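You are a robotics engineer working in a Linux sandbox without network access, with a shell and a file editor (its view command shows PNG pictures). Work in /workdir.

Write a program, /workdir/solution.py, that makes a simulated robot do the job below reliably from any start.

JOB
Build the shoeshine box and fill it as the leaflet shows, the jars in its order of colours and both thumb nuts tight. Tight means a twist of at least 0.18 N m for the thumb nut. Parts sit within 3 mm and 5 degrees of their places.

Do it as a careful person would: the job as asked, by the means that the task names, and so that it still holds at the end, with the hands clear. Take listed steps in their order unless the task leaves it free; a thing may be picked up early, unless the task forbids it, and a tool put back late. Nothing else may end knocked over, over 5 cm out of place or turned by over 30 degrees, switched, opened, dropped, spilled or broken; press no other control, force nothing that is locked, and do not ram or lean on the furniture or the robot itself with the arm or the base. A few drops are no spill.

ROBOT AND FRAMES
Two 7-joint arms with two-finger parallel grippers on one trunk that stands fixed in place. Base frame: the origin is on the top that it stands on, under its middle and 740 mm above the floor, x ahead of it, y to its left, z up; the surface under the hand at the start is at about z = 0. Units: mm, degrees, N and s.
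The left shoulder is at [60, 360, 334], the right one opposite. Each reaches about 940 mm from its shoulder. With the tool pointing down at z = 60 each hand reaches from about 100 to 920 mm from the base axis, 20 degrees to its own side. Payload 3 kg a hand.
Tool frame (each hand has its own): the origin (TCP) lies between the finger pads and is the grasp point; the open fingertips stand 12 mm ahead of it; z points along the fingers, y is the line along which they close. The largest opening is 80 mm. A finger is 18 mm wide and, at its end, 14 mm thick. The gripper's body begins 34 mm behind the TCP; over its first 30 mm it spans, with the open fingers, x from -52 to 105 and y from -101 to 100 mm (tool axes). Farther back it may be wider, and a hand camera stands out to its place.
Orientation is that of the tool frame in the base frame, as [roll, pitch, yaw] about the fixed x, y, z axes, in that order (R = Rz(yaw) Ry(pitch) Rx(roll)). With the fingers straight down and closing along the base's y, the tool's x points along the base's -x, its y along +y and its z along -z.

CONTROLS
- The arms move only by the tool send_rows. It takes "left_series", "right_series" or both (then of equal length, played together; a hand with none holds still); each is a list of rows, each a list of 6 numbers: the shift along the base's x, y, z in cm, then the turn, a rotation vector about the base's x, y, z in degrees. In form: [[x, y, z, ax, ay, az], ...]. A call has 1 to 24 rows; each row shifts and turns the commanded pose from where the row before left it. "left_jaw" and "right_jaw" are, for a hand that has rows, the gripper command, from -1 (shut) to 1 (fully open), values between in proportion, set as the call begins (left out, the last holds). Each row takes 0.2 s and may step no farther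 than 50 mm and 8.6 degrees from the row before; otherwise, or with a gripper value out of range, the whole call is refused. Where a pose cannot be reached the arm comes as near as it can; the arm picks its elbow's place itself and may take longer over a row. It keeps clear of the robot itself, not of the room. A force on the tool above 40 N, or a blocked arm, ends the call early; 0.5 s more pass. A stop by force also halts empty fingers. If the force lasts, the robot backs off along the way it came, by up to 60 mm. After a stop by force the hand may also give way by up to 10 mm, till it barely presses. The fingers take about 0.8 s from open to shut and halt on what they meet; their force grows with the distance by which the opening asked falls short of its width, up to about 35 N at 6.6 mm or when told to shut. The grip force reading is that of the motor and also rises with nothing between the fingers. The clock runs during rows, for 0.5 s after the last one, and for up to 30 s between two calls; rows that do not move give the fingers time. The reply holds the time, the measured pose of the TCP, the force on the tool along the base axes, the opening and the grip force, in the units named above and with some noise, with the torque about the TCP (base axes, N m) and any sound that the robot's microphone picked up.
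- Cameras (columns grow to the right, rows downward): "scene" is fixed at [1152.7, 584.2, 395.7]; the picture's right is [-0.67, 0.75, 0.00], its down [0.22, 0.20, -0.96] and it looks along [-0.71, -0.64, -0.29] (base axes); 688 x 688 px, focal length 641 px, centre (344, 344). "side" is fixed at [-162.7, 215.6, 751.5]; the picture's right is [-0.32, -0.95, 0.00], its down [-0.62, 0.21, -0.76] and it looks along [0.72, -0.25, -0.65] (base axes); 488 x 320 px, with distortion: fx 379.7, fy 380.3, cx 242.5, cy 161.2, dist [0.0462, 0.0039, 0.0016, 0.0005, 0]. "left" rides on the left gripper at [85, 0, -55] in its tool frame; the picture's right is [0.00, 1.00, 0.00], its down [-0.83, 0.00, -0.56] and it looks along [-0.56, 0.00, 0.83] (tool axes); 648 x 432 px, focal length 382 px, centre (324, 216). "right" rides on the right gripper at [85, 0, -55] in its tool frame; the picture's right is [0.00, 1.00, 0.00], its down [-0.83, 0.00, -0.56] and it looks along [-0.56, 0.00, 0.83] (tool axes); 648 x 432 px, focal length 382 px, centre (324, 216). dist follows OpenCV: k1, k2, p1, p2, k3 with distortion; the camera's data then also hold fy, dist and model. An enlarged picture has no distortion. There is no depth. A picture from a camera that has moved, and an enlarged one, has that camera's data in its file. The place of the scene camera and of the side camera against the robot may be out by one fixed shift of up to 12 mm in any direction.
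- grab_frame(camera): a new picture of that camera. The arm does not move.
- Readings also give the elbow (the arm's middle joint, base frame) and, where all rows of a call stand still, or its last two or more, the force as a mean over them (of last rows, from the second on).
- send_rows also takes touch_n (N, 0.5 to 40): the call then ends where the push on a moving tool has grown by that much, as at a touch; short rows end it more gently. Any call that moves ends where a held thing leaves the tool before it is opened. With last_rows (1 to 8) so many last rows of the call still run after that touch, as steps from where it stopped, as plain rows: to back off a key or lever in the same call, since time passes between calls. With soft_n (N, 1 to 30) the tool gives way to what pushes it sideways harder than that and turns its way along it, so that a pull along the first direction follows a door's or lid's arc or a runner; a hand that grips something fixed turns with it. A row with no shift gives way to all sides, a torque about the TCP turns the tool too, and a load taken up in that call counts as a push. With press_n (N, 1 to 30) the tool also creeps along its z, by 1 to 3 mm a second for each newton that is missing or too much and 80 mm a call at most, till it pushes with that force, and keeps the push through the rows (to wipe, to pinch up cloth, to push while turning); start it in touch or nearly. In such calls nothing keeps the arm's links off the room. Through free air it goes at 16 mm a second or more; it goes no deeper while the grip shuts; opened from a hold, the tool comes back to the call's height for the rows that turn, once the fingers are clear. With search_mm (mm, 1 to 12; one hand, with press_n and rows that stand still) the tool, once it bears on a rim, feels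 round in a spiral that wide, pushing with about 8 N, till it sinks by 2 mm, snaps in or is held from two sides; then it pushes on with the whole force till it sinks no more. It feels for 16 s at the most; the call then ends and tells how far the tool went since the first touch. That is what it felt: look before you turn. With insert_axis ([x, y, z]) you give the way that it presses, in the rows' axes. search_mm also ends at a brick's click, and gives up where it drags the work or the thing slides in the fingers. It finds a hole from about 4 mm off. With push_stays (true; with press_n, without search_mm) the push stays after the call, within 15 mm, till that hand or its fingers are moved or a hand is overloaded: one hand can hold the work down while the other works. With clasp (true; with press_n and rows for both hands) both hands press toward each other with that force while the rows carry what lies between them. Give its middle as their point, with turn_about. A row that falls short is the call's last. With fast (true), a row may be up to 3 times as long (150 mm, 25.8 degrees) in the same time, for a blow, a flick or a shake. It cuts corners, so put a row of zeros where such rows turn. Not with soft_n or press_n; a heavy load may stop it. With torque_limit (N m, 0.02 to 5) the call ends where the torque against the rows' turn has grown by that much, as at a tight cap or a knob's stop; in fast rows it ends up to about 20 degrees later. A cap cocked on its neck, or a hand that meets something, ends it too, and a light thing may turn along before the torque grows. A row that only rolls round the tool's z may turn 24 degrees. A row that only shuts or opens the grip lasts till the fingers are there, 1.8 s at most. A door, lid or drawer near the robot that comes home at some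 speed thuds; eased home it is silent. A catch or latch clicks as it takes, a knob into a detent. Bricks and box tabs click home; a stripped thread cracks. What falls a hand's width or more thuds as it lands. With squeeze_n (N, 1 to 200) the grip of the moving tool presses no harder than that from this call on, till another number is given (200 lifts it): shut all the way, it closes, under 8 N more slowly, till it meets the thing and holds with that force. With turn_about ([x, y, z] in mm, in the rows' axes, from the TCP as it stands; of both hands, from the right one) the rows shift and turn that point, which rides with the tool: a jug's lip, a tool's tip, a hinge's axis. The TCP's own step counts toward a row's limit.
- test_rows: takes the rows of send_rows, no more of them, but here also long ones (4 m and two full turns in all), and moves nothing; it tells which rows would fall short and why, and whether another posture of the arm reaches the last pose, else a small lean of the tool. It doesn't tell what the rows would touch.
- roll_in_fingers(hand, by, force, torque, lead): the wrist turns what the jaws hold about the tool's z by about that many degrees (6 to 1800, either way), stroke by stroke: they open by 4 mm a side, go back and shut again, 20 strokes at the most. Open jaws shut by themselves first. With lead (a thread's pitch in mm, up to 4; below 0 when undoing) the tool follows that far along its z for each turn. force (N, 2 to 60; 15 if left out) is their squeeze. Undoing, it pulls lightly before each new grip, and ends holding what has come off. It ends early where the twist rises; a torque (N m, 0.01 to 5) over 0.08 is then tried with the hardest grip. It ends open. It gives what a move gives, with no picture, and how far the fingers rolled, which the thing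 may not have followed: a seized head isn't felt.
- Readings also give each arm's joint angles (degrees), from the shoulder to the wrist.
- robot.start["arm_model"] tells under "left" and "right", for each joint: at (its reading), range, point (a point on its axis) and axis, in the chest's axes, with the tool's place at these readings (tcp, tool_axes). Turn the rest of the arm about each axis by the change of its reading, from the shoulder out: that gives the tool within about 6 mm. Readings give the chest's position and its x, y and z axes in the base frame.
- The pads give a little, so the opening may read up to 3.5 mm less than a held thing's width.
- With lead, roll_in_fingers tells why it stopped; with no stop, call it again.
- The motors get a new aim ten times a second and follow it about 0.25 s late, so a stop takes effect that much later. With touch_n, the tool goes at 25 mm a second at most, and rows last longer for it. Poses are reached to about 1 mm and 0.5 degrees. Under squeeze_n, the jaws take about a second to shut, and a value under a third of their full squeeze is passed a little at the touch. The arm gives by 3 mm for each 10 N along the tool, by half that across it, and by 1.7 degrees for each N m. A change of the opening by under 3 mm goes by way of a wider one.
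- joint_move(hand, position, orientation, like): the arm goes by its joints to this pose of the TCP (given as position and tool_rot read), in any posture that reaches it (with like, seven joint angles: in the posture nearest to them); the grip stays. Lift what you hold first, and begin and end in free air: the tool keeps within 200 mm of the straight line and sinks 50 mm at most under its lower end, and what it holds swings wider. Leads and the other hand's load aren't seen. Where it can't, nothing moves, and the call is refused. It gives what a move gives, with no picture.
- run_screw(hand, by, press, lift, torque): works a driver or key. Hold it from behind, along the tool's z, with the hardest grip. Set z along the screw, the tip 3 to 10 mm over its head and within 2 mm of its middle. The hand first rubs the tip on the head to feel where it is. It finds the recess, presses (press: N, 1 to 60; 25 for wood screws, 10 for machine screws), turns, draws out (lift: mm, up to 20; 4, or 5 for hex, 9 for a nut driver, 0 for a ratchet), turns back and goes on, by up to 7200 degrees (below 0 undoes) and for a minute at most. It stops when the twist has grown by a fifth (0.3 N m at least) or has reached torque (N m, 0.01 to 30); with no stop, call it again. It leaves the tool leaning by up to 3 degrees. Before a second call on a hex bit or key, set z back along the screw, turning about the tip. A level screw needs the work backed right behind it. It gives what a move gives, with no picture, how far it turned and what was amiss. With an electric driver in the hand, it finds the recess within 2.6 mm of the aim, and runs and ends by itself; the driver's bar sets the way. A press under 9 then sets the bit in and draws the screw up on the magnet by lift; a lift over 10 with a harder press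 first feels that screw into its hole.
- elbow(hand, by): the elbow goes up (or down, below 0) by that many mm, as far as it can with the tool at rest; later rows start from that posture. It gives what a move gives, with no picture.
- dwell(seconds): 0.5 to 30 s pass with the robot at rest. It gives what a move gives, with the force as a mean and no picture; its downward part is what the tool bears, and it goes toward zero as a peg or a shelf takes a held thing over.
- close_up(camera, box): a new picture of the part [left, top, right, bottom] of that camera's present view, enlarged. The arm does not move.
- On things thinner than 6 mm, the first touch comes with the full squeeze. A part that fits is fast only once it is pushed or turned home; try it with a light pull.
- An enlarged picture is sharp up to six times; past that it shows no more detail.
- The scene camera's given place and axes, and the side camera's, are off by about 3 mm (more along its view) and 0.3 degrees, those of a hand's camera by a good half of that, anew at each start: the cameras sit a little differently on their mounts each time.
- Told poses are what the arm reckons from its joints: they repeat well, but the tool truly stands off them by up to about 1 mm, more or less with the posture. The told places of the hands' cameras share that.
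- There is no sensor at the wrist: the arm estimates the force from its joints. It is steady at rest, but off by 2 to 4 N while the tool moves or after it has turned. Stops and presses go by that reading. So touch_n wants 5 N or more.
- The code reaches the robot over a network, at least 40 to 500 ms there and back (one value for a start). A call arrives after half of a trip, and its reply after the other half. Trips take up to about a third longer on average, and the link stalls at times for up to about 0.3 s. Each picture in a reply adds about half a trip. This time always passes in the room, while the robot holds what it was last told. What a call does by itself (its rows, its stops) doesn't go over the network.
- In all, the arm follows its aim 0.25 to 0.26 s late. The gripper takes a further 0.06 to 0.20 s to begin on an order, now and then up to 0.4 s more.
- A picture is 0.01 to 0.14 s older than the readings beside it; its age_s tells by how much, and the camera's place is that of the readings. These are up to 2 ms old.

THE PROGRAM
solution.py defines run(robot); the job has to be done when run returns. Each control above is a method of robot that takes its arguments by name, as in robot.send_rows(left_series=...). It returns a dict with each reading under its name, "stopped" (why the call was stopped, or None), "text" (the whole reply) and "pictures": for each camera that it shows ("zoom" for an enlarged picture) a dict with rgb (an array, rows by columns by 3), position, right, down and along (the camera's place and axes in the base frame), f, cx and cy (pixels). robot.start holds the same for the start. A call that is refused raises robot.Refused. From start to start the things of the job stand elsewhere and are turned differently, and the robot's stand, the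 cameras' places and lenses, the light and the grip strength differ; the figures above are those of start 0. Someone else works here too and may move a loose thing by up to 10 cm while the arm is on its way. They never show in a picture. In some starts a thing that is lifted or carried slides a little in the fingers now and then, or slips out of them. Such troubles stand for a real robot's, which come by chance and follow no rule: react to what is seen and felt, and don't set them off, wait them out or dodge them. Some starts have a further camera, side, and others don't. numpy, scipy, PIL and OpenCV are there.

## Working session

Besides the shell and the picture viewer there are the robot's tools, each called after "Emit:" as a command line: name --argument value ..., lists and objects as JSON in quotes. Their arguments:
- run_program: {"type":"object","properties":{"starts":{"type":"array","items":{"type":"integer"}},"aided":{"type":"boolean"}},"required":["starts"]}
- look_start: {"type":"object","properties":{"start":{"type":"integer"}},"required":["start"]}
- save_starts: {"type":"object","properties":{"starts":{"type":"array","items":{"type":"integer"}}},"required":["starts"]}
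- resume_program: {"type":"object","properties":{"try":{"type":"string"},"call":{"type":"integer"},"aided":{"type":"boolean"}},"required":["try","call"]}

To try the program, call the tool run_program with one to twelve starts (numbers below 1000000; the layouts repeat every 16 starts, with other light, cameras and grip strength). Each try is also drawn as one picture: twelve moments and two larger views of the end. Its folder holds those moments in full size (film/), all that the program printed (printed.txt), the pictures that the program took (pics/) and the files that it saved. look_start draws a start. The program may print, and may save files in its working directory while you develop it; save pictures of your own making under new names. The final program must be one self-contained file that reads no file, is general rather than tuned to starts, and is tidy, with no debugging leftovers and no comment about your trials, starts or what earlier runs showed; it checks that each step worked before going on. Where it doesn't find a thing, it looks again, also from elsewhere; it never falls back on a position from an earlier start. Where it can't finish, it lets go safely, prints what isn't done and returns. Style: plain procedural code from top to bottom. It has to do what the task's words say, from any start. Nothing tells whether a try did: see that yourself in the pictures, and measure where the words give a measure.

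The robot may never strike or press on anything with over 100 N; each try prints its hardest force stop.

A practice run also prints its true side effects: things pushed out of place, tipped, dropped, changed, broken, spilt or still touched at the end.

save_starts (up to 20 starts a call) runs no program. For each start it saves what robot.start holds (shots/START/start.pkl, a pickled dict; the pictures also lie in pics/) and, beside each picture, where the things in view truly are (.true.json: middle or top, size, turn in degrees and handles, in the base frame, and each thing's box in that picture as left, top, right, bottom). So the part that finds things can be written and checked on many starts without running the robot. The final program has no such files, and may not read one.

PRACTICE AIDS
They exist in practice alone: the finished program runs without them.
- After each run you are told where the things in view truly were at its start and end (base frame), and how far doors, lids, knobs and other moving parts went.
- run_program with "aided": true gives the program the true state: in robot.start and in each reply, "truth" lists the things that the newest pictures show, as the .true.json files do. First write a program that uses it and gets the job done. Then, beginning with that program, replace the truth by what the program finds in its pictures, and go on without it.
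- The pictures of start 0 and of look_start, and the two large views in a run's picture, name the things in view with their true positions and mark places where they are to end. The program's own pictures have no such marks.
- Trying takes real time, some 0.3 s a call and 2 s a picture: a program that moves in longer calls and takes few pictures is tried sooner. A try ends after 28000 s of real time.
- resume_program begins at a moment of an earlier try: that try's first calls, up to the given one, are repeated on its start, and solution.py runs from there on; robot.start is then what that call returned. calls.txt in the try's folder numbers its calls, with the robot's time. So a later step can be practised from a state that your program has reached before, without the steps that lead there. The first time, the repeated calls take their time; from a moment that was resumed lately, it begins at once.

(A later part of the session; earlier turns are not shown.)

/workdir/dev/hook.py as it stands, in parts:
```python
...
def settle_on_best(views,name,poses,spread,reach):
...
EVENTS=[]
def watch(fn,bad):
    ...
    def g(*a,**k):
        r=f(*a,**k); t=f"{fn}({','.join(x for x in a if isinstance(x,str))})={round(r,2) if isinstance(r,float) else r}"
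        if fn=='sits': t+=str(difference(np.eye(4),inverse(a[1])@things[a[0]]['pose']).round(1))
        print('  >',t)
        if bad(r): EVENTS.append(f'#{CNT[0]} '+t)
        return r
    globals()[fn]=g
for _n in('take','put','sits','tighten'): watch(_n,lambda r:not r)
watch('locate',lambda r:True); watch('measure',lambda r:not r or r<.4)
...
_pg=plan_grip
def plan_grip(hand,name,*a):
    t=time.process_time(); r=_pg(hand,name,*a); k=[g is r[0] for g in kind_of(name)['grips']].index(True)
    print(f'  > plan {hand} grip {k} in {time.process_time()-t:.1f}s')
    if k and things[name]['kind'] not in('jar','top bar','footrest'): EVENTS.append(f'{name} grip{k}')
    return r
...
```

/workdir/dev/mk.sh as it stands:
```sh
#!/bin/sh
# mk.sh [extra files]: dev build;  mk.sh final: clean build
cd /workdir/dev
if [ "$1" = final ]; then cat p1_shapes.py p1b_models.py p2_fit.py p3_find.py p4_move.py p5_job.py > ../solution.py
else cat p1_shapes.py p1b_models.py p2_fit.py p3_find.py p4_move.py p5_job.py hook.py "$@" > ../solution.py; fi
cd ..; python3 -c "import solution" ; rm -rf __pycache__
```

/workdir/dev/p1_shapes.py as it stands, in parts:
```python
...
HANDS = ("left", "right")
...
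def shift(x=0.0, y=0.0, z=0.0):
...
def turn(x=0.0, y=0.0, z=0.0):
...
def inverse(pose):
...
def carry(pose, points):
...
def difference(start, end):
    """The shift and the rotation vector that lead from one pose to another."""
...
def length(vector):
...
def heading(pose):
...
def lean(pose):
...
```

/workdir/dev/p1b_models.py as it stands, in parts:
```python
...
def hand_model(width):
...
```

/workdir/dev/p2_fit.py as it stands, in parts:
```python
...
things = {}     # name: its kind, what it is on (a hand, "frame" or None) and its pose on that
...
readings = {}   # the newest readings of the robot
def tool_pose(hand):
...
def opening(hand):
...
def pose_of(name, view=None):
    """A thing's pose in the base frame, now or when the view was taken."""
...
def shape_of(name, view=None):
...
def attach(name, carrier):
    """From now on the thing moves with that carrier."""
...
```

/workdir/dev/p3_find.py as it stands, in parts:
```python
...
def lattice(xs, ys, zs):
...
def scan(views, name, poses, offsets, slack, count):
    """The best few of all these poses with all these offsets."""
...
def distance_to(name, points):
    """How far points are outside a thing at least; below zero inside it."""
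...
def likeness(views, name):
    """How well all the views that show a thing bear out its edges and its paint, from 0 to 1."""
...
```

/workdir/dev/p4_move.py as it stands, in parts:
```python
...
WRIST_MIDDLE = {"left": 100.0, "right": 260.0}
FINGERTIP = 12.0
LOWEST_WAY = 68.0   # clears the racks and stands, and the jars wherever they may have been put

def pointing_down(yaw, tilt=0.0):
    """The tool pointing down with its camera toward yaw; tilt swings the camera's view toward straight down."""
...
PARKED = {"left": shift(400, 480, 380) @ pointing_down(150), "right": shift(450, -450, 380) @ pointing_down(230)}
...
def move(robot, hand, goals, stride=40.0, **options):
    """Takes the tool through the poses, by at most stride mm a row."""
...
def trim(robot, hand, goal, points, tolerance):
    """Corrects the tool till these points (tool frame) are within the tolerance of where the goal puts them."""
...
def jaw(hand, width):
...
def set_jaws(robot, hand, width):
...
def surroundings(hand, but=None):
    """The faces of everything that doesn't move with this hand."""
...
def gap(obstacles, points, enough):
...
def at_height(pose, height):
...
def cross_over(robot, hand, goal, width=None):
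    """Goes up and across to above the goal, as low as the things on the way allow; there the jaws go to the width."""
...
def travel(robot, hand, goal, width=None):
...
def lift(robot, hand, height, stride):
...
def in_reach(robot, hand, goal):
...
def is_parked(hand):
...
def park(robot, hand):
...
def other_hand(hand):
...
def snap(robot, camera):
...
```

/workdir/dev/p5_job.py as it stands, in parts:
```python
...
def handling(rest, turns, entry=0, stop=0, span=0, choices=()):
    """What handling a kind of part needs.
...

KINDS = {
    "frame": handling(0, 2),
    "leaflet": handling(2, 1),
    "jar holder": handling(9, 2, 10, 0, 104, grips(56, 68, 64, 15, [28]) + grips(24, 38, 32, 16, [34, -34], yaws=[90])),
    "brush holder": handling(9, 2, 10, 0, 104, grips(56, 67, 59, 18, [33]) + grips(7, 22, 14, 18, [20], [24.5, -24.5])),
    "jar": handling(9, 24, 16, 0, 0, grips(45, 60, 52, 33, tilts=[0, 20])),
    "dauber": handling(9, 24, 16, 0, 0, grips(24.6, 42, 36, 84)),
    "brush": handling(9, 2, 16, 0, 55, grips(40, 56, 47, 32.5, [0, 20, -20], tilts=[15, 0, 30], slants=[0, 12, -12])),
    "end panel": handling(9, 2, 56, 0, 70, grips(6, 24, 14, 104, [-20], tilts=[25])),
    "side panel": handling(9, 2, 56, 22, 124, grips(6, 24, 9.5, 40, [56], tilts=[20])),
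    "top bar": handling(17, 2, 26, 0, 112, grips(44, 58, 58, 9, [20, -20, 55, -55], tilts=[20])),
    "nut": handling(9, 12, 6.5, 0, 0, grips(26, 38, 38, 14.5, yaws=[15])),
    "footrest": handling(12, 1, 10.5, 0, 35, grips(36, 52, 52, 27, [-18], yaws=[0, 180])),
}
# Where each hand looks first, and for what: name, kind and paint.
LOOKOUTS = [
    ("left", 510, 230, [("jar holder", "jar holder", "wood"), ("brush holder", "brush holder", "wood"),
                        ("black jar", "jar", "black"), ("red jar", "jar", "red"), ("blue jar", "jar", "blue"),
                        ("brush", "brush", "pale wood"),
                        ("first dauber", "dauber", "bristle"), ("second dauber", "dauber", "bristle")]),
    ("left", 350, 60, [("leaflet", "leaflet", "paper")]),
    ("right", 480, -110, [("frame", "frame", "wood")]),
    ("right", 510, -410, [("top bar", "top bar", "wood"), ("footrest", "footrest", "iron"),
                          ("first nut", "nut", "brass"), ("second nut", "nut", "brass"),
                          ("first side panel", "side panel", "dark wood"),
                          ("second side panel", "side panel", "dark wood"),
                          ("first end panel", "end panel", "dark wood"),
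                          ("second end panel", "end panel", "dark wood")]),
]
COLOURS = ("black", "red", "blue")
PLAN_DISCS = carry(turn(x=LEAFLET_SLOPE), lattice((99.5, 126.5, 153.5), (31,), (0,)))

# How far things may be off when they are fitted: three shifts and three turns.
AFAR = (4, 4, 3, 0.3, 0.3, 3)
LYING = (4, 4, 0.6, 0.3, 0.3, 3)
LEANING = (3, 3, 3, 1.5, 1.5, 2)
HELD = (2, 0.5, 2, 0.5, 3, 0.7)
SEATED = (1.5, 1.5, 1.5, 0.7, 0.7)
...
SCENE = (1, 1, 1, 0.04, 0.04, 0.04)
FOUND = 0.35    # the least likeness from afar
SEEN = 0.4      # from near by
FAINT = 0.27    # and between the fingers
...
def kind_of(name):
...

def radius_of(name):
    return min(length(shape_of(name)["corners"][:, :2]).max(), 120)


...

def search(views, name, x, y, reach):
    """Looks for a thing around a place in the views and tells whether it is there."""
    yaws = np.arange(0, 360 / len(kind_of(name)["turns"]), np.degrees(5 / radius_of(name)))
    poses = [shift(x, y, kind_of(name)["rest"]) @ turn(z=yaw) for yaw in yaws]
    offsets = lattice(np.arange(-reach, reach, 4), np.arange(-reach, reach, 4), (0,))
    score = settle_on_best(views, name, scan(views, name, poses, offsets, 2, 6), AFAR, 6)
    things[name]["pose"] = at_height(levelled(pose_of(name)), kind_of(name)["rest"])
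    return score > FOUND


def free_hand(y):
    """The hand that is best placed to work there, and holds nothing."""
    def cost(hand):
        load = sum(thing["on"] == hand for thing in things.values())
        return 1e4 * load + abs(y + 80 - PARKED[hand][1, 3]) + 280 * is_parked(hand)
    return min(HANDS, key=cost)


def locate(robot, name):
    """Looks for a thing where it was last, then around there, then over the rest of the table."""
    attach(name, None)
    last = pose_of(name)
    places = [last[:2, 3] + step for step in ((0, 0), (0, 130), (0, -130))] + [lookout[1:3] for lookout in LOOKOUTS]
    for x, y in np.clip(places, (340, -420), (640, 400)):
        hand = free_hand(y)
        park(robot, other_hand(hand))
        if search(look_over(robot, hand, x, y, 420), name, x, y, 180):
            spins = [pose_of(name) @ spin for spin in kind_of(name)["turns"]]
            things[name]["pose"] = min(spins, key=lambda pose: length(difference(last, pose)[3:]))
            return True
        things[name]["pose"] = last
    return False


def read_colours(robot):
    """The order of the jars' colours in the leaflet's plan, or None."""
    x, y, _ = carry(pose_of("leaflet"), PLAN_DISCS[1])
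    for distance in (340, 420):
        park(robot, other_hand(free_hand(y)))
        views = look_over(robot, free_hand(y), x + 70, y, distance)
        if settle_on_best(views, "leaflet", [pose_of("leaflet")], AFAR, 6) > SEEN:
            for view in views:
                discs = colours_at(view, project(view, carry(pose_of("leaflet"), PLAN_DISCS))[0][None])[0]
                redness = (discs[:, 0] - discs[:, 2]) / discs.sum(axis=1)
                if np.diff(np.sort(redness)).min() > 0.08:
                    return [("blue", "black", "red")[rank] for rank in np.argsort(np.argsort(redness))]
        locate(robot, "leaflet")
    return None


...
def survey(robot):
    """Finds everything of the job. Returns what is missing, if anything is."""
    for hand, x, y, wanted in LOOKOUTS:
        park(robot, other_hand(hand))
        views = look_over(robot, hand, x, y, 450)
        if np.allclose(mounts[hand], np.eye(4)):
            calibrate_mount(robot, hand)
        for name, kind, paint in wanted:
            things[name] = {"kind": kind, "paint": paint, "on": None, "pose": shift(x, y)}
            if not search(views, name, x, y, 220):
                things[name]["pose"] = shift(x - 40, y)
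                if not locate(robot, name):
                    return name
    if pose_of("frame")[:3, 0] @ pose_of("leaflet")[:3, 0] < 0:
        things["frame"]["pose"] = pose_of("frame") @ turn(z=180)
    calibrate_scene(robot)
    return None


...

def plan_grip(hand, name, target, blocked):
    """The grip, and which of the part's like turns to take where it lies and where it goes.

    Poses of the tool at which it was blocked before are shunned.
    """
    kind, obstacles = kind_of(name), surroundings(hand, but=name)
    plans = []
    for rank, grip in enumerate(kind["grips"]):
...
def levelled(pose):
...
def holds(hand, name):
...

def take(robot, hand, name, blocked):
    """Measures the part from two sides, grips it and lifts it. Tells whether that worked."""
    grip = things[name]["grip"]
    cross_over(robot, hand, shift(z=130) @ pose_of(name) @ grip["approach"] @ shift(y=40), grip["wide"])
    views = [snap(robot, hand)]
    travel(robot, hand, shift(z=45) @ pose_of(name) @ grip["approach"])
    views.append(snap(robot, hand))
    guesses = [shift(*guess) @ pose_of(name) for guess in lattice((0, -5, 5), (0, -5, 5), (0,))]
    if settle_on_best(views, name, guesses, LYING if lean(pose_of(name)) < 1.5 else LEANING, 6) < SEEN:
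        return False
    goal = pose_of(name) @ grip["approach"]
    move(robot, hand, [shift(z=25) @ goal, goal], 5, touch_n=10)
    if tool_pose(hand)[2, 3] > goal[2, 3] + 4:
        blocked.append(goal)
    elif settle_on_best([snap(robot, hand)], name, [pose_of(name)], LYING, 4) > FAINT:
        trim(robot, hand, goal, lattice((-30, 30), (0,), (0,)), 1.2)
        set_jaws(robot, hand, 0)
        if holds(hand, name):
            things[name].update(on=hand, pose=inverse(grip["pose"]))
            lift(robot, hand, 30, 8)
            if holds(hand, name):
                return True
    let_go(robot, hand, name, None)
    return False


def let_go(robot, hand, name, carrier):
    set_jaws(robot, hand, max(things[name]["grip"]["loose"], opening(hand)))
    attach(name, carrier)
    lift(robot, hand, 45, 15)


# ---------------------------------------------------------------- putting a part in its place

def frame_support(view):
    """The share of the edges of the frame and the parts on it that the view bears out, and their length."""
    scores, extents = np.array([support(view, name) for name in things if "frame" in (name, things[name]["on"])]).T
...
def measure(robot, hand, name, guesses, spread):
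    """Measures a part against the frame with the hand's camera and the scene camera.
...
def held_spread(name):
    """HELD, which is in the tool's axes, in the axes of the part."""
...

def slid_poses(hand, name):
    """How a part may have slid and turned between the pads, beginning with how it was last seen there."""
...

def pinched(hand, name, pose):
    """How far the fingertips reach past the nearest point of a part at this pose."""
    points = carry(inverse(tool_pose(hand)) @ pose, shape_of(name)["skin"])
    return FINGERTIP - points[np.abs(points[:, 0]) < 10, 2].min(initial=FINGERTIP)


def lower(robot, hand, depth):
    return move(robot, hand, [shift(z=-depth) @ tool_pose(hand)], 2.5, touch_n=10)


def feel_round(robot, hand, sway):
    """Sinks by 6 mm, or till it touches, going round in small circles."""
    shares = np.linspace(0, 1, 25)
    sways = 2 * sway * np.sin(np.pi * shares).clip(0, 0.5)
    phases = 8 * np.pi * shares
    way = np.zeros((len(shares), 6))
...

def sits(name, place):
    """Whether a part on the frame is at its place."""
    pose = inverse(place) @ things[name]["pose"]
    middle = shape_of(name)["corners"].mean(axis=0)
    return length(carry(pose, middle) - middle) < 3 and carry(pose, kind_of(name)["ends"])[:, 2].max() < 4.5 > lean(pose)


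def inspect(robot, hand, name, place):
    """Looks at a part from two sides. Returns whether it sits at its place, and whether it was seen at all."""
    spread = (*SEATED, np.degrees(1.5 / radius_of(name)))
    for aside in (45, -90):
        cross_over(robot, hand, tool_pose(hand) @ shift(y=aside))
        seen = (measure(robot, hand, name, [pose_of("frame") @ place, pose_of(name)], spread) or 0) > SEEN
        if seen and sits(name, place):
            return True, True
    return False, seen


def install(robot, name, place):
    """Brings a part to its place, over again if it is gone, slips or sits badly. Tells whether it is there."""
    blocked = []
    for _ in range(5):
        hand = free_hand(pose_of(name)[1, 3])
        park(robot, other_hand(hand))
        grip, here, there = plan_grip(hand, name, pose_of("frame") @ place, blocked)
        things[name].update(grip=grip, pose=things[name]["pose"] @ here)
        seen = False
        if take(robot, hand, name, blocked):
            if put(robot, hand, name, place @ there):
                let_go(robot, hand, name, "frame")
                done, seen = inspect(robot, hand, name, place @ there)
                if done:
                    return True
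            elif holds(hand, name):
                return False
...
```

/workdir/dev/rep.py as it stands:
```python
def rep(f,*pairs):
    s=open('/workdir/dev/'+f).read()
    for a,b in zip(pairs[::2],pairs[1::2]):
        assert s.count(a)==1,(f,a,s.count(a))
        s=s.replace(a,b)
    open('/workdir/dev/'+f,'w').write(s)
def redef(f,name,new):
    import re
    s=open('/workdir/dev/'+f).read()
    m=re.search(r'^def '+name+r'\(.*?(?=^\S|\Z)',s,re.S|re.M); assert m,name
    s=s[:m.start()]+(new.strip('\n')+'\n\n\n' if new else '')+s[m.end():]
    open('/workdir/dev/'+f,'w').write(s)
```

```bash
cd /workdir/dev; export OMP_NUM_THREADS=1 OPENBLAS_NUM_THREADS=1; rm -rf /tmp/dev_bak3; cp -r /workdir/dev /tmp/dev_bak3; cat > /tmp/e5.py <<'EOF'
import sys; sys.path.insert(0,'/workdir/dev')
from rep import *
F='p5_job.py'
redef(F,'grips','''
def grips(width, wide, loose, z, xs=(0,), ys=(0,), yaws=(0,), tilts=(0,), slants=(0,), back=0):
    """Poses of the tool on a part, best first, with the openings that hold it, take it and let it go.

    With a slant the hand comes leaning to one side, and the part rocks into line as the fingers shut.
    """
    return [{"width": width, "wide": wide, "loose": loose, "tilt": tilt,
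             "pose": shift(x, y, z) @ pointing_down(yaw, tilt) @ shift(z=-back),
             "approach": shift(x, y, z) @ turn(x=slant) @ pointing_down(yaw, tilt) @ shift(z=-back)}
            for slant, x, y, yaw, tilt in product(slants, xs, ys, yaws, tilts)]
''')
s=open('/workdir/dev/'+F).read()
i=s.index('KINDS = {'); j=s.index('# Where each hand looks first')
s=s[:i]+'''KINDS = {
    "frame": handling(0, 2),
    "leaflet": handling(2, 1),
    "jar holder": handling(9, 2, 10, 0, 104, [
        *grips(56, 68, 64, 15, [28]), *grips(24, 38, 32, 16, [34, -34], yaws=[90], tilts=[0, 20, -15]),
        *grips(56, 72, 62, 8, [0, 30, -30], tilts=[0, 20, -15], slants=[0, 12, -12], back=7)]),
    "brush holder": handling(9, 2, 10, 0, 104, [
        *grips(56, 67, 59, 18, [33]), *grips(7, 22, 14, 18, [20], [24.5, -24.5]),
        *grips(7, 26, 14, 18, [0, 30, -30], [24.5, -24.5], tilts=[0, 20, -15], slants=[0, 15, -15])]),
    "jar": handling(9, 24, 16, 0, 0, [
        *grips(45, 60, 52, 33, tilts=[0, 20]), *grips(45, 62, 52, 26, tilts=range(-175, 180, 10))]),
    "dauber": handling(9, 24, 16, 0, 0, [
        *grips(24.6, 42, 36, 84), *grips(24.6, 42, 36, 83, tilts=range(-75, 80, 10), back=5)]),
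    "brush": handling(9, 2, 16, 0, 55, grips(40, 56, 47, 32.5, [0, 20, -20], tilts=[15, 0, 30], slants=[0, 12, -12])),
    "end panel": handling(9, 2, 56, 0, 70, [
        *grips(6, 24, 14, 104, [-20], tilts=[25]), *grips(6, 30, 14, 104, [0], tilts=[25, 0, -15], slants=[0, 20, -20])]),
    "side panel": handling(9, 2, 56, 22, 124, [
        *grips(6, 24, 9.5, 40, [56], tilts=[20]),
        *grips(6, 26, 9.5, 48, [40, 0, -40], tilts=[20, 0], slants=[0, 20, -20])]),
    "top bar": handling(17, 2, 26, 0, 112, [
        *grips(44, 58, 58, 9, [20, -20, 55, -55], tilts=[20]),
        *grips(44, 60, 58, 6, [20, -20], tilts=[0, 20], slants=[0, 12, -12], back=8)]),
    "nut": handling(9, 12, 6.5, 0, 0, [
        *grips(26, 38, 38, 14.5, yaws=[15]), *grips(26, 38, 38, 9.5, yaws=[15], tilts=range(-175, 180, 10), back=7)]),
    "footrest": handling(12, 1, 10.5, 0, 35, grips(36, 52, 52, 27, [-18], yaws=[0, 180], slants=[0, 15, -15])),
}
'''+s[j:]
open('/workdir/dev/'+F,'w').write(s)
rep(F,'LEANING = (3, 3, 3, 1.5, 1.5, 2)','FALLEN = (5, 5, 6, 8, 8, 8)','''FOUND = 0.35    # the least likeness from afar
''','''PLAIN = 0.6     # a likeness that leaves no doubt
FOUND = 0.35    # the least from afar
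''','if not search(views, name, x, y, 220):','if search(views, name, x, y, 220) < FOUND:')
redef(F,'radius_of','''
def middle_of(name):
    corners = shape_of(name)["corners"]
    return (corners.min(axis=0) + corners.max(axis=0)) / 2


def radius_of(name):
    return min(length(shape_of(name)["corners"][:, :2]).max(), 120)


def is_round(name):
    return len(kind_of(name)["turns"]) > 2


def resting(name, pose, x, y, z):
    """The shift that brings a thing's middle from this pose to above x and y, and its lowest point to z."""
    middle, corners = carry(pose, middle_of(name)), carry(pose, shape_of(name)["corners"])
    return shift(x - middle[0], y - middle[1], z - corners[:, 2].min())


def nearest_turn(name, pose, other):
    """Of the poses that a thing can't be told from this one, the nearest to the other."""
    return min((pose @ spin for spin in kind_of(name)["turns"]), key=lambda like: length(difference(other, like)[3:]))
''')
redef(F,'search','''
def search(views, name, x, y, reach):
    """Looks for a thing that stands as it was laid out, around a place in the views. Returns its likeness."""
    yaws = np.arange(0, 360 / len(kind_of(name)["turns"]), np.degrees(5 / radius_of(name)))
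    poses = [shift(x, y, kind_of(name)["rest"]) @ turn(z=yaw) for yaw in yaws]
    offsets = lattice(np.arange(-reach, reach, 4), np.arange(-reach, reach, 4), (0,))
    score = settle_on_best(views, name, scan(views, name, poses, offsets, 2, 6), AFAR, 6)
    if abs(pose_of(name)[2, 3] - kind_of(name)["rest"]) < 4:
        things[name]["pose"] = at_height(levelled(pose_of(name)), kind_of(name)["rest"])
    return score


def search_fallen(views, name, x, y, reach):
    """Looks for a part that may lie tipped, or on something else. Returns its likeness."""
    tips = product([0], (0, 25, 50, 70, 90, 110, 135, 160, 180)) if is_round(name) else product(
        (0, -12, 12, -26, 26, -42, 42), (0, 20, 42) if len(kind_of(name)["turns"]) == 2 else (0, -20, 20, -42, 42))
    yaws = np.arange(0, 360, np.degrees(8 / length(shape_of(name)["corners"] - middle_of(name)).max()))
    poses = [turn(z=yaw) @ turn(y=pitch) @ turn(x=roll) for pitch, roll in tips for yaw in yaws]
    offsets = lattice(np.arange(-reach, reach, 5), np.arange(-reach, reach, 5), (5, 25, 60))
    finds = scan(views, name, [resting(name, pose, x, y, 0) @ pose for pose in poses], offsets, 3, 20)
    settle_on_best(views, name, [pose_of(name)] + finds, FALLEN, 8)
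    return settle_on_best(views, name, [pose_of(name)], FALLEN, 4)
''')
redef(F,'locate','''
def locate(robot, name):
    """Looks for a thing where it was last, then around there, then over the rest of the table."""
    attach(name, None)
    last = pose_of(name)
    places = [last[:2, 3] + step for step in ((0, 0), (0, 130), (0, -130))] + [lookout[1:3] for lookout in LOOKOUTS]
    for x, y in np.clip(places, *IN_SIGHT):
        hand = call_hand(robot, y)
        views = look_over(robot, hand, x, y, 420)
        score = search(views, name, x, y, 180)
        if score < PLAIN and kind_of(name)["grips"] and search_fallen(views, name, x, y, 170) > FAINT:
            x, y, _ = carry(pose_of(name), middle_of(name))
            score = search_fallen(look_over(robot, hand, *np.clip((x, y), *IN_SIGHT), 310) + views, name, x, y, 25)
        if score > FOUND:
            things[name]["pose"] = nearest_turn(name, pose_of(name), last)
            return True
        things[name]["pose"] = last
    return False
''')
redef(F,'free_hand','''
def call_hand(robot, y):
    """Picks the empty hand that is best placed to work there, and takes the other out of its way."""
    def cost(hand):
        load = sum(thing["on"] == hand for thing in things.values())
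        return 1e4 * load + abs(y + 80 - PARKED[hand][1, 3]) + 280 * is_parked(hand)
    hand = min(HANDS, key=cost)
    park(robot, other_hand(hand))
    return hand
''')
rep(F,'''        park(robot, other_hand(free_hand(y)))
        views = look_over(robot, free_hand(y), x + 70''','''        views = look_over(robot, call_hand(robot, y), x + 70''',
'''    hand = free_hand(pose_of(name)[1, 3])
    yaw =''','''    hand = call_hand(robot, pose_of(name)[1, 3])
    yaw =''','COLOURS = ("black", "red", "blue")\n','COLOURS = ("black", "red", "blue")\nIN_SIGHT = (340, -420), (640, 400)   # the corners of the stretch of table that a hand can look straight down on\n')
redef(F,'ease','''
def ease(hand, name, part, grip, width, obstacles):
    """How well the hand can grip a part at this pose: by the room around it and the turn and lean of its wrist."""
    tool, points = part @ grip, hand_model(width)["skin"]
    if lean(tool) < 110:
        return -1000
    fingers, body = carry(tool, points[points[:, 2] > -33]), carry(tool, points[points[:, 2] <= -33])
    room = body[:, 2].min() - BOARD
    pinch = fingers[:, 2].min() - min(carry(part, shape_of(name)["corners"])[:, 2].min(), BOARD) - 1
    if room < 0:
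        return -500 + room
    room = min(room, gap(obstacles, body, 14))
    pinch = min(pinch, *(distance_to(other, fingers).min() for other in things
                         if other != name and things[other]["on"] != hand))
    twist = abs(difference(pointing_down(WRIST_MIDDLE[hand]), tool)[5])
    strain = twist / 30 + max(twist - 110, 0) + max(150 - lean(tool), 0) / 5
    return room + 5 * min(room - 6, 0) + 5 * min(pinch + 1, 0) - strain
''')
redef(F,'plan_grip','''
def plan_grip(robot, hand, name, target, blocked):
    """The grip, and which of the part's like turns to take where it lies and where it goes.

    The last is None where the part has to be set upright and gripped anew.
    Poses of the tool at which it was blocked before are shunned.
    """
    kind, obstacles = kind_of(name), surroundings(hand, but=name)
    plans = []
    for rank, grip in enumerate(kind["grips"]):
        endings = [(ease(hand, name, shift(z=kind["stop"]) @ target @ spin, grip["pose"], grip["loose"], obstacles), spin)
                   for spin in kind["turns"]]
        if lean(pose_of(name)) > 5 or length(difference(pose_of(name), things[name]["home"])[:3]) > 15:
            endings.append((-10 - abs(grip["tilt"]) / 2, None))
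        value, there = max(endings, key=lambda ending: ending[0])
        for here in kind["turns"]:
            tool = pose_of(name) @ here @ grip["approach"]
            shunned = sum(max(30 - length(difference(tool, other)) / 2, 0) for other in blocked)
            plans.append((ease(hand, name, pose_of(name) @ here, grip["approach"], grip["wide"] + 6, obstacles)
                          + value - shunned - 3 * rank ** 0.4, tool, grip, here, there))
        if max(plan[0] for plan in plans) > 18:
            break
    plans.sort(key=lambda plan: -plan[0])
    return next((plan for plan in plans[:12] if in_reach(robot, hand, plan[1])), plans[0])[2:]
''')
redef(F,'take','''
def take(robot, hand, name, blocked):
    """Measures the part from two sides, grips it and lifts it. Tells whether that worked."""
    grip = things[name]["grip"]
    spread = LYING if lean(pose_of(name)) < 1 and abs(pose_of(name)[2, 3] - kind_of(name)["rest"]) < 2 else FALLEN
    cross_over(robot, hand, shift(z=130) @ pose_of(name) @ grip["approach"] @ shift(y=40), grip["wide"])
    views = [snap(robot, hand)]
    travel(robot, hand, drawn_back(name, 45))
    views.append(snap(robot, hand))
    guesses = [shift(*guess) @ pose_of(name) for guess in lattice((0, -5, 5), (0, -5, 5), (0,))]
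    if settle_on_best(views, name, guesses, spread, 6) < SEEN:
        return False
    goal = drawn_back(name, 0)
    move(robot, hand, [drawn_back(name, 25), goal], 5, touch_n=10)
    if length(difference(tool_pose(hand), goal)) > 4:
        blocked.append(goal)
    elif settle_on_best([snap(robot, hand)], name, [pose_of(name)], LYING, 4) > FAINT:
        trim(robot, hand, goal, lattice((-30, 30), (0,), (0,)), 1.2)
        set_jaws(robot, hand, 0)
        if holds(hand, name):
            things[name].update(on=hand, pose=inverse(grip["pose"]))
            lift(robot, hand, 30, 8)
            if holds(hand, name):
                return True
        else:
            blocked.append(goal)
    let_go(robot, hand, name, None)
    return False


def drawn_back(name, distance):
    """The tool at its grip on a part, drawn up by that much along the faces that it is to hold."""
    grip = things[name]["grip"]
    closing = (pose_of(name) @ grip["pose"])[:3, 1]
    return shift(*distance * ((0, 0, 1) - closing[2] * closing)) @ pose_of(name) @ grip["approach"]
''')
redef(F,'slid_poses','''
def slid_poses(hand, name, swings):
    """How a part may have slid and swung between the pads, beginning with how it was last seen there."""
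    gripped = inverse(things[name]["grip"]["pose"])
    across, _, along, _, swung, _ = difference(np.eye(4), things[name]["pose"] @ inverse(gripped))
    poses = [shift(z=z) @ tool_pose(hand) @ shift(across + x, 0, along) @ turn(y=swung + swing) @ gripped
             for z, x, swing in product((0, -6, -12, -18, -24), (0, -5, 5), swings)]
    return [pose for pose in poses if pose is poses[0] or pinched(hand, name, pose)]
''')
redef(F,'pinched','''
def pinched(hand, name, pose):
    """Whether the fingers reach a part at this pose."""
    points = carry(inverse(tool_pose(hand)) @ pose, shape_of(name)["skin"])
    return np.any((np.abs(points[:, 0]) < 10) & (points[:, 2] < 12))


def measure_held(robot, hand, name):
    """Measures the part in the hand against the frame. Returns its likeness, or None if the frame has moved."""
    for swings in ((0, -6, 6), (0, -15, 15, -25, 25, -35, 35, -45, 45)):
        score = measure(robot, hand, name, slid_poses(hand, name, swings), held_spread(name)) if holds(hand, name) else 0
        if not score or score > SEEN:
            break
    return score if holds(hand, name) else 0
''')
rep('p4_move.py','FINGERTIP = 12.0\n','BOARD = 9.0         # the height of the boards on which the parts are laid out\n')
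redef(F,'put','''
def sink(robot, hand, depth):
    """Lowers the held part by that much and a little more, feeling round where it catches."""
    bottom = tool_pose(hand)[2, 3] - depth - 2
    lower(robot, hand, max(depth + 2, 0))
    for sway in (0.7, 1.4):
        if tool_pose(hand)[2, 3] > bottom + 4.5:
            lift(robot, hand, 3, 3)
            if not feel_round(robot, hand, sway):
                lower(robot, hand, tool_pose(hand)[2, 3] - bottom)


def put(robot, hand, name, place):
    """Carries the held part to its place and lowers it in. Tells whether it went in."""
    entry, stop, ends = (kind_of(name)[key] for key in ("entry", "stop", "ends"))
    inside, tries = stop if entry < 20 else entry - 8, 0

    def goal(height):
        return shift(z=height) @ pose_of("frame") @ place @ inverse(things[name]["pose"])

    def heights():
        return carry(inverse(pose_of("frame") @ place) @ pose_of(name), ends)[:, 2]

    cross_over(robot, hand, goal(entry + 20))
    for _ in range(22):
        score = measure_held(robot, hand, name)
        if score is None and locate(robot, "frame"):
            park(robot, other_hand(hand))
            cross_over(robot, hand, goal(entry + 20))
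        elif not score or score < FAINT:
            return False
        elif tries and heights().max() < inside + 3.5:
            if heights().mean() > stop + 1.5:
                sink(robot, hand, heights().mean() - stop)
            return True
        elif length(difference(tool_pose(hand), goal(entry + 6))) > 5:
            move(robot, hand, [goal(max(heights().mean(), entry + 8)), goal(entry + 6)], 12)
        else:
            aim = shift(*carry(turn(z=110 * tries), (tries > 1, 0, 0))) @ goal(entry + 2)
            move(robot, hand, [aim])
            trim(robot, hand, aim, carry(things[name]["pose"], ends), 0.7)
            if not tries or not feel_round(robot, hand, 1.3):
                lower(robot, hand, heights().mean() - inside + 2)
            tries += 1
    return False


def set_down(robot, hand, name):
    """Puts the held part back where it was laid out, as nearly upright as the hand can set it, and lets go."""
    home, grip, obstacles = things[name]["home"], inverse(things[name]["pose"]), surroundings(hand)
    poses = [home @ spin @ grip @ turn(y=tilt) @ inverse(grip)
             for spin in kind_of(name)["turns"] for tilt in (0, -10, 10, -20, 20, -90, 90, -100, 100)]
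    poses = [resting(name, pose, *carry(home, middle_of(name))[:2], home[2, 3]) @ pose for pose in poses]
    poses.sort(key=lambda pose: lean(pose) / 2 - ease(hand, name, pose, grip, things[name]["grip"]["loose"], obstacles))
    goal = next((pose for pose in poses[:12] if in_reach(robot, hand, pose @ grip)), poses[0]) @ grip
    cross_over(robot, hand, shift(z=40) @ goal)
    sink(robot, hand, tool_pose(hand)[2, 3] - goal[2, 3])
    let_go(robot, hand, name, None)
''')
redef(F,'sits','''
def sits(name, place):
    """Whether a part is at its place."""
    seat = nearest_turn(name, pose_of("frame") @ place, pose_of(name))
    pose, middle = inverse(seat) @ pose_of(name), middle_of(name)
    return (length(carry(pose, middle) - middle) < 3 and carry(pose, kind_of(name)["ends"])[:, 2].max() < 4.5
            and lean(pose) < 4.5 and (is_round(name) or abs(heading(pose)) < 4.5))
''')
redef(F,'inspect','''
def inspect(robot, hand, name, place):
    """Looks at a part from two sides. Returns whether it sits at its place, and whether it was seen at all."""
    attach(name, "frame")
    spread = (*SEATED, np.degrees(1.5 / radius_of(name)))
    for aside in (45, -90):
        cross_over(robot, hand, tool_pose(hand) @ shift(y=aside))
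        guesses = [nearest_turn(name, pose_of("frame") @ place, pose_of(name)), pose_of(name)]
        seen = (measure(robot, hand, name, guesses, spread) or 0) > SEEN
        if seen and sits(name, place):
            return True, True
    return False, seen


def bring(robot, hand, name, place, blocked):
    """Takes a part and puts it in its place, or else sets it down to be taken anew. Tells whether it was put in."""
    grip, here, there = plan_grip(robot, hand, name, pose_of("frame") @ place, blocked)
    things[name].update(grip=grip, pose=things[name]["pose"] @ here)
    if not take(robot, hand, name, blocked):
        return False
    if there is not None and put(robot, hand, name, place @ there):
        let_go(robot, hand, name, "frame")
        return True
    if opening(hand) > 2:
        set_down(robot, hand, name)
    return False
''')
redef(F,'install','''
def install(robot, name, place):
    """Brings a part to its place, over again if it is gone, slips or sits badly. Tells whether it is there."""
    things[name]["home"], blocked = pose_of(name), []
    for _ in range(8):
        hand, seen = call_hand(robot, pose_of(name)[1, 3]), False
        if sits(name, place) or bring(robot, hand, name, place, blocked):
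            done, seen = inspect(robot, hand, name, place)
            if done:
                return True
        if not seen and not locate(robot, name):
            break
    return False
''')
rep('hook.py',"""def plan_grip(hand,name,*a):
    t=time.process_time(); r=_pg(hand,name,*a);""","""def plan_grip(robot,hand,name,*a):
    t=time.process_time(); r=_pg(robot,hand,name,*a);""","grip {k} in","grip {k} {\"via home\" if r[2] is None else \"\"} in",
"for _n in('take','put','sits','tighten'): watch(_n,lambda r:not r)","for _n in('take','put','tighten'): watch(_n,lambda r:not r)\nwatch('inspect',lambda r:not r[0]); watch('set_down',lambda r:True)",
"if fn=='sits': t+=str(difference(np.eye(4),inverse(a[1])@things[a[0]]['pose']).round(1))","if fn=='inspect': t+=str(difference(np.eye(4),inverse(a[3])@things[a[2]]['pose']).round(1))")
EOF
python3 /tmp/e5.py; cat > x_drop.py <<'EOF'
# deliberate drops, to practise the recovery
RNG=None; ARMED=[None]; RES=[]
DROP=globals().get('DROP',('holder','jar','brush','dauber','panel','bar','nut','footrest'))
def tighten(robot,name,place): return True
_put=put
def put(robot,hand,name,place):
    if name not in DONE and any(d in name for d in DROP) and RNG.random()<globals().get('PDROP',1): ARMED[0]=name
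    DONE.add(name); return _put(robot,hand,name,place)
DONE=set(); _send=send
def send(robot,hand,steps,**o):
    if not ARMED[0]: return _send(robot,hand,steps,**o)
    name=ARMED[0]; ARMED[0]=None; k=RNG.integers(0,len(steps)-1)
    _send(robot,hand,steps[:k]); _send(robot,hand,steps[k:k+2],**jaw(hand,opening(hand)+5)); robot.dwell(seconds=1); _send(robot,hand,[np.zeros(6)]*2,**jaw(hand,0))
    print('DROP',name,'at',tool_pose(hand)[:3,3]); RES.append([name,CNT[0]]); return 'left'
_look=look_over
def look_over(robot,*a):
    r=_look(robot,*a)
    if RES and 'truth' in readings:
        n=list(STATES)[-1]; key=n.replace('first ','').replace('second ','')
        T=[t for t in readings['truth'] if t['name'].replace(' shoe cream','').replace('buffing ','').replace('thumb ','')==key]
        print('  TRUE',[(t['centre'],t['yaw'],t['tilt']) for t in T])
        for v in r: v['truth']=T
    return r
_inst=install
def install(robot,name,place):
    global RNG
    if RNG is None: RNG=np.random.default_rng(int(abs(robot.start['left_position'][0]*1000+robot.start['right_position'][1]*10)))
    ok=_inst(robot,name,place)
    if RES and RES[-1][0]==name: RES[-1].append(ok); print('RESULT',RES[-1])
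    EVENTS[:]=[f'{r[0].replace("first ","1").replace("second ","2")}@{r[1]}{"+" if r[-1] is True else " FAIL"}' for r in RES]
    if not ok and ('holder' in name or 'bar' in name): raise KeyboardInterrupt
    return True
EOF
./mk.sh x_drop.py; cat t_plan.py
```

```text
exec(open('off.py').read())
for s in (17,18,21,24):
    run=f'013_start{s}'; entry(run,20); St=_L[run]['states']
    t,m=copy.deepcopy(St['jar holder'][1]); things.clear(); things.update(t)
    for h in HANDS: readings[h+'_position']=PARKED[h][:3,3]; readings[h+'_tool_rot']=Rotation.from_matrix(PARKED[h][:3,:3]).as_euler('xyz',degrees=True)
    out=[]
    for name,place in steps_for(COLOURS):
        hand=free_hand(pose_of(name)[1,3]); T=pose_of('frame')@place; t0=time.time()
        g,h,th=plan_grip(hand,name,T,[]); ob=surroundings(hand,name); k=[x is g for x in kind_of(name)['grips']].index(True)
        out.append(f"{name[:12]} {hand[0]}{k} {ease(hand,name,pose_of(name)@h@g['approach'],g['wide']+6,ob):.0f}/{ease(hand,name,T@th@g['pose'],g['loose'],ob):.0f} {time.time()-t0:.1f}s")
        things[name].update(on='frame',pose=place@th)
    print(s,' | '.join(out))
```

```bash
cd /workdir/dev; ls -la; cat mk.sh; wc -l p*.py hook.py x_drop.py
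```

```text
total 200
drwxr-xr-x 3 agent agent  4096 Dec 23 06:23 .
drwxr-xr-x 7 agent agent  4096 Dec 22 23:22 ..
-rw-r--r-- 1 agent agent   976 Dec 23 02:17 conv.py
-rw-r--r-- 1 agent agent  1464 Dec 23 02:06 dbg.py
-rw-r--r-- 1 agent agent  4971 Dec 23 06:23 hook.py
-rw-r--r-- 1 agent agent  1470 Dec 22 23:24 meas.py
-rwxr-xr-x 1 agent agent   371 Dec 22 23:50 mk.sh
-rw-r--r-- 1 agent agent  3396 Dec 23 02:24 off.py
drwxr-xr-x 2 agent agent  4096 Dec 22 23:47 old
-rw-r--r-- 1 agent agent  4779 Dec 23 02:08 p1_shapes.py
-rw-r--r-- 1 agent agent  4844 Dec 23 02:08 p1b_models.py
-rw-r--r-- 1 agent agent 11054 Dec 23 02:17 p2_fit.py
-rw-r--r-- 1 agent agent  7644 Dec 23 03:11 p3_find.py
-rw-r--r-- 1 agent agent  7282 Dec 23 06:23 p4_move.py
-rw-r--r-- 1 agent agent 27357 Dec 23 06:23 p5_job.py
-rw-r--r-- 1 agent agent   478 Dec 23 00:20 rep.py
-rw-r--r-- 1 agent agent   323 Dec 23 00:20 show.py
-rw-r--r-- 1 agent agent   880 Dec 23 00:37 t2.py
-rw-r--r-- 1 agent agent  1457 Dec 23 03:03 t_acc.py
-rw-r--r-- 1 agent agent   708 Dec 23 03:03 t_accs.py
-rw-r--r-- 1 agent agent   761 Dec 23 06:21 t_bias.py
-rw-r--r-- 1 agent agent  1236 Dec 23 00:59 t_brush.py
-rw-r--r-- 1 agent agent  1532 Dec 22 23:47 t_col.py
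-rw-r--r-- 1 agent agent   845 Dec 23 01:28 t_daub.py
-rw-r--r-- 1 agent agent  2205 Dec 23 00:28 t_find.py
-rw-r--r-- 1 agent agent  1021 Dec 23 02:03 t_hyp.py
-rw-r--r-- 1 agent agent  1290 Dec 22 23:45 t_mount.py
-rw-r--r-- 1 agent agent   877 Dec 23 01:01 t_plan.py
-rw-r--r-- 1 agent agent  1487 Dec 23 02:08 t_replay.py
-rw-r--r-- 1 agent agent   682 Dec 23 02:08 t_sum.py
-rw-r--r-- 1 agent agent   736 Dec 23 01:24 tr.py
-rw-r--r-- 1 agent agent   466 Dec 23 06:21 tw.py
-rw-r--r-- 1 agent agent   255 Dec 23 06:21 tw.sh
-rw-r--r-- 1 agent agent  1074 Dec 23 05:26 x1.py
-rw-r--r-- 1 agent agent  1794 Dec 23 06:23 x_drop.py
-rw-r--r-- 1 agent agent    43 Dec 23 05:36 x_short.py
#!/bin/sh
# mk.sh [extra files]: dev build;  mk.sh final: clean build
cd /workdir/dev
if [ "$1" = final ]; then cat p1_shapes.py p1b_models.py p2_fit.py p3_find.py p4_move.py p5_job.py > ../solution.py
else cat p1_shapes.py p1b_models.py p2_fit.py p3_find.py p4_move.py p5_job.py hook.py "$@" > ../solution.py; fi
cd ..; python3 -c "import solution" ; rm -rf __pycache__
  132 p1_shapes.py
   86 p1b_models.py
  225 p2_fit.py
  143 p3_find.py
  176 p4_move.py
  559 p5_job.py
   87 hook.py
   32 x_drop.py
 1440 total
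```

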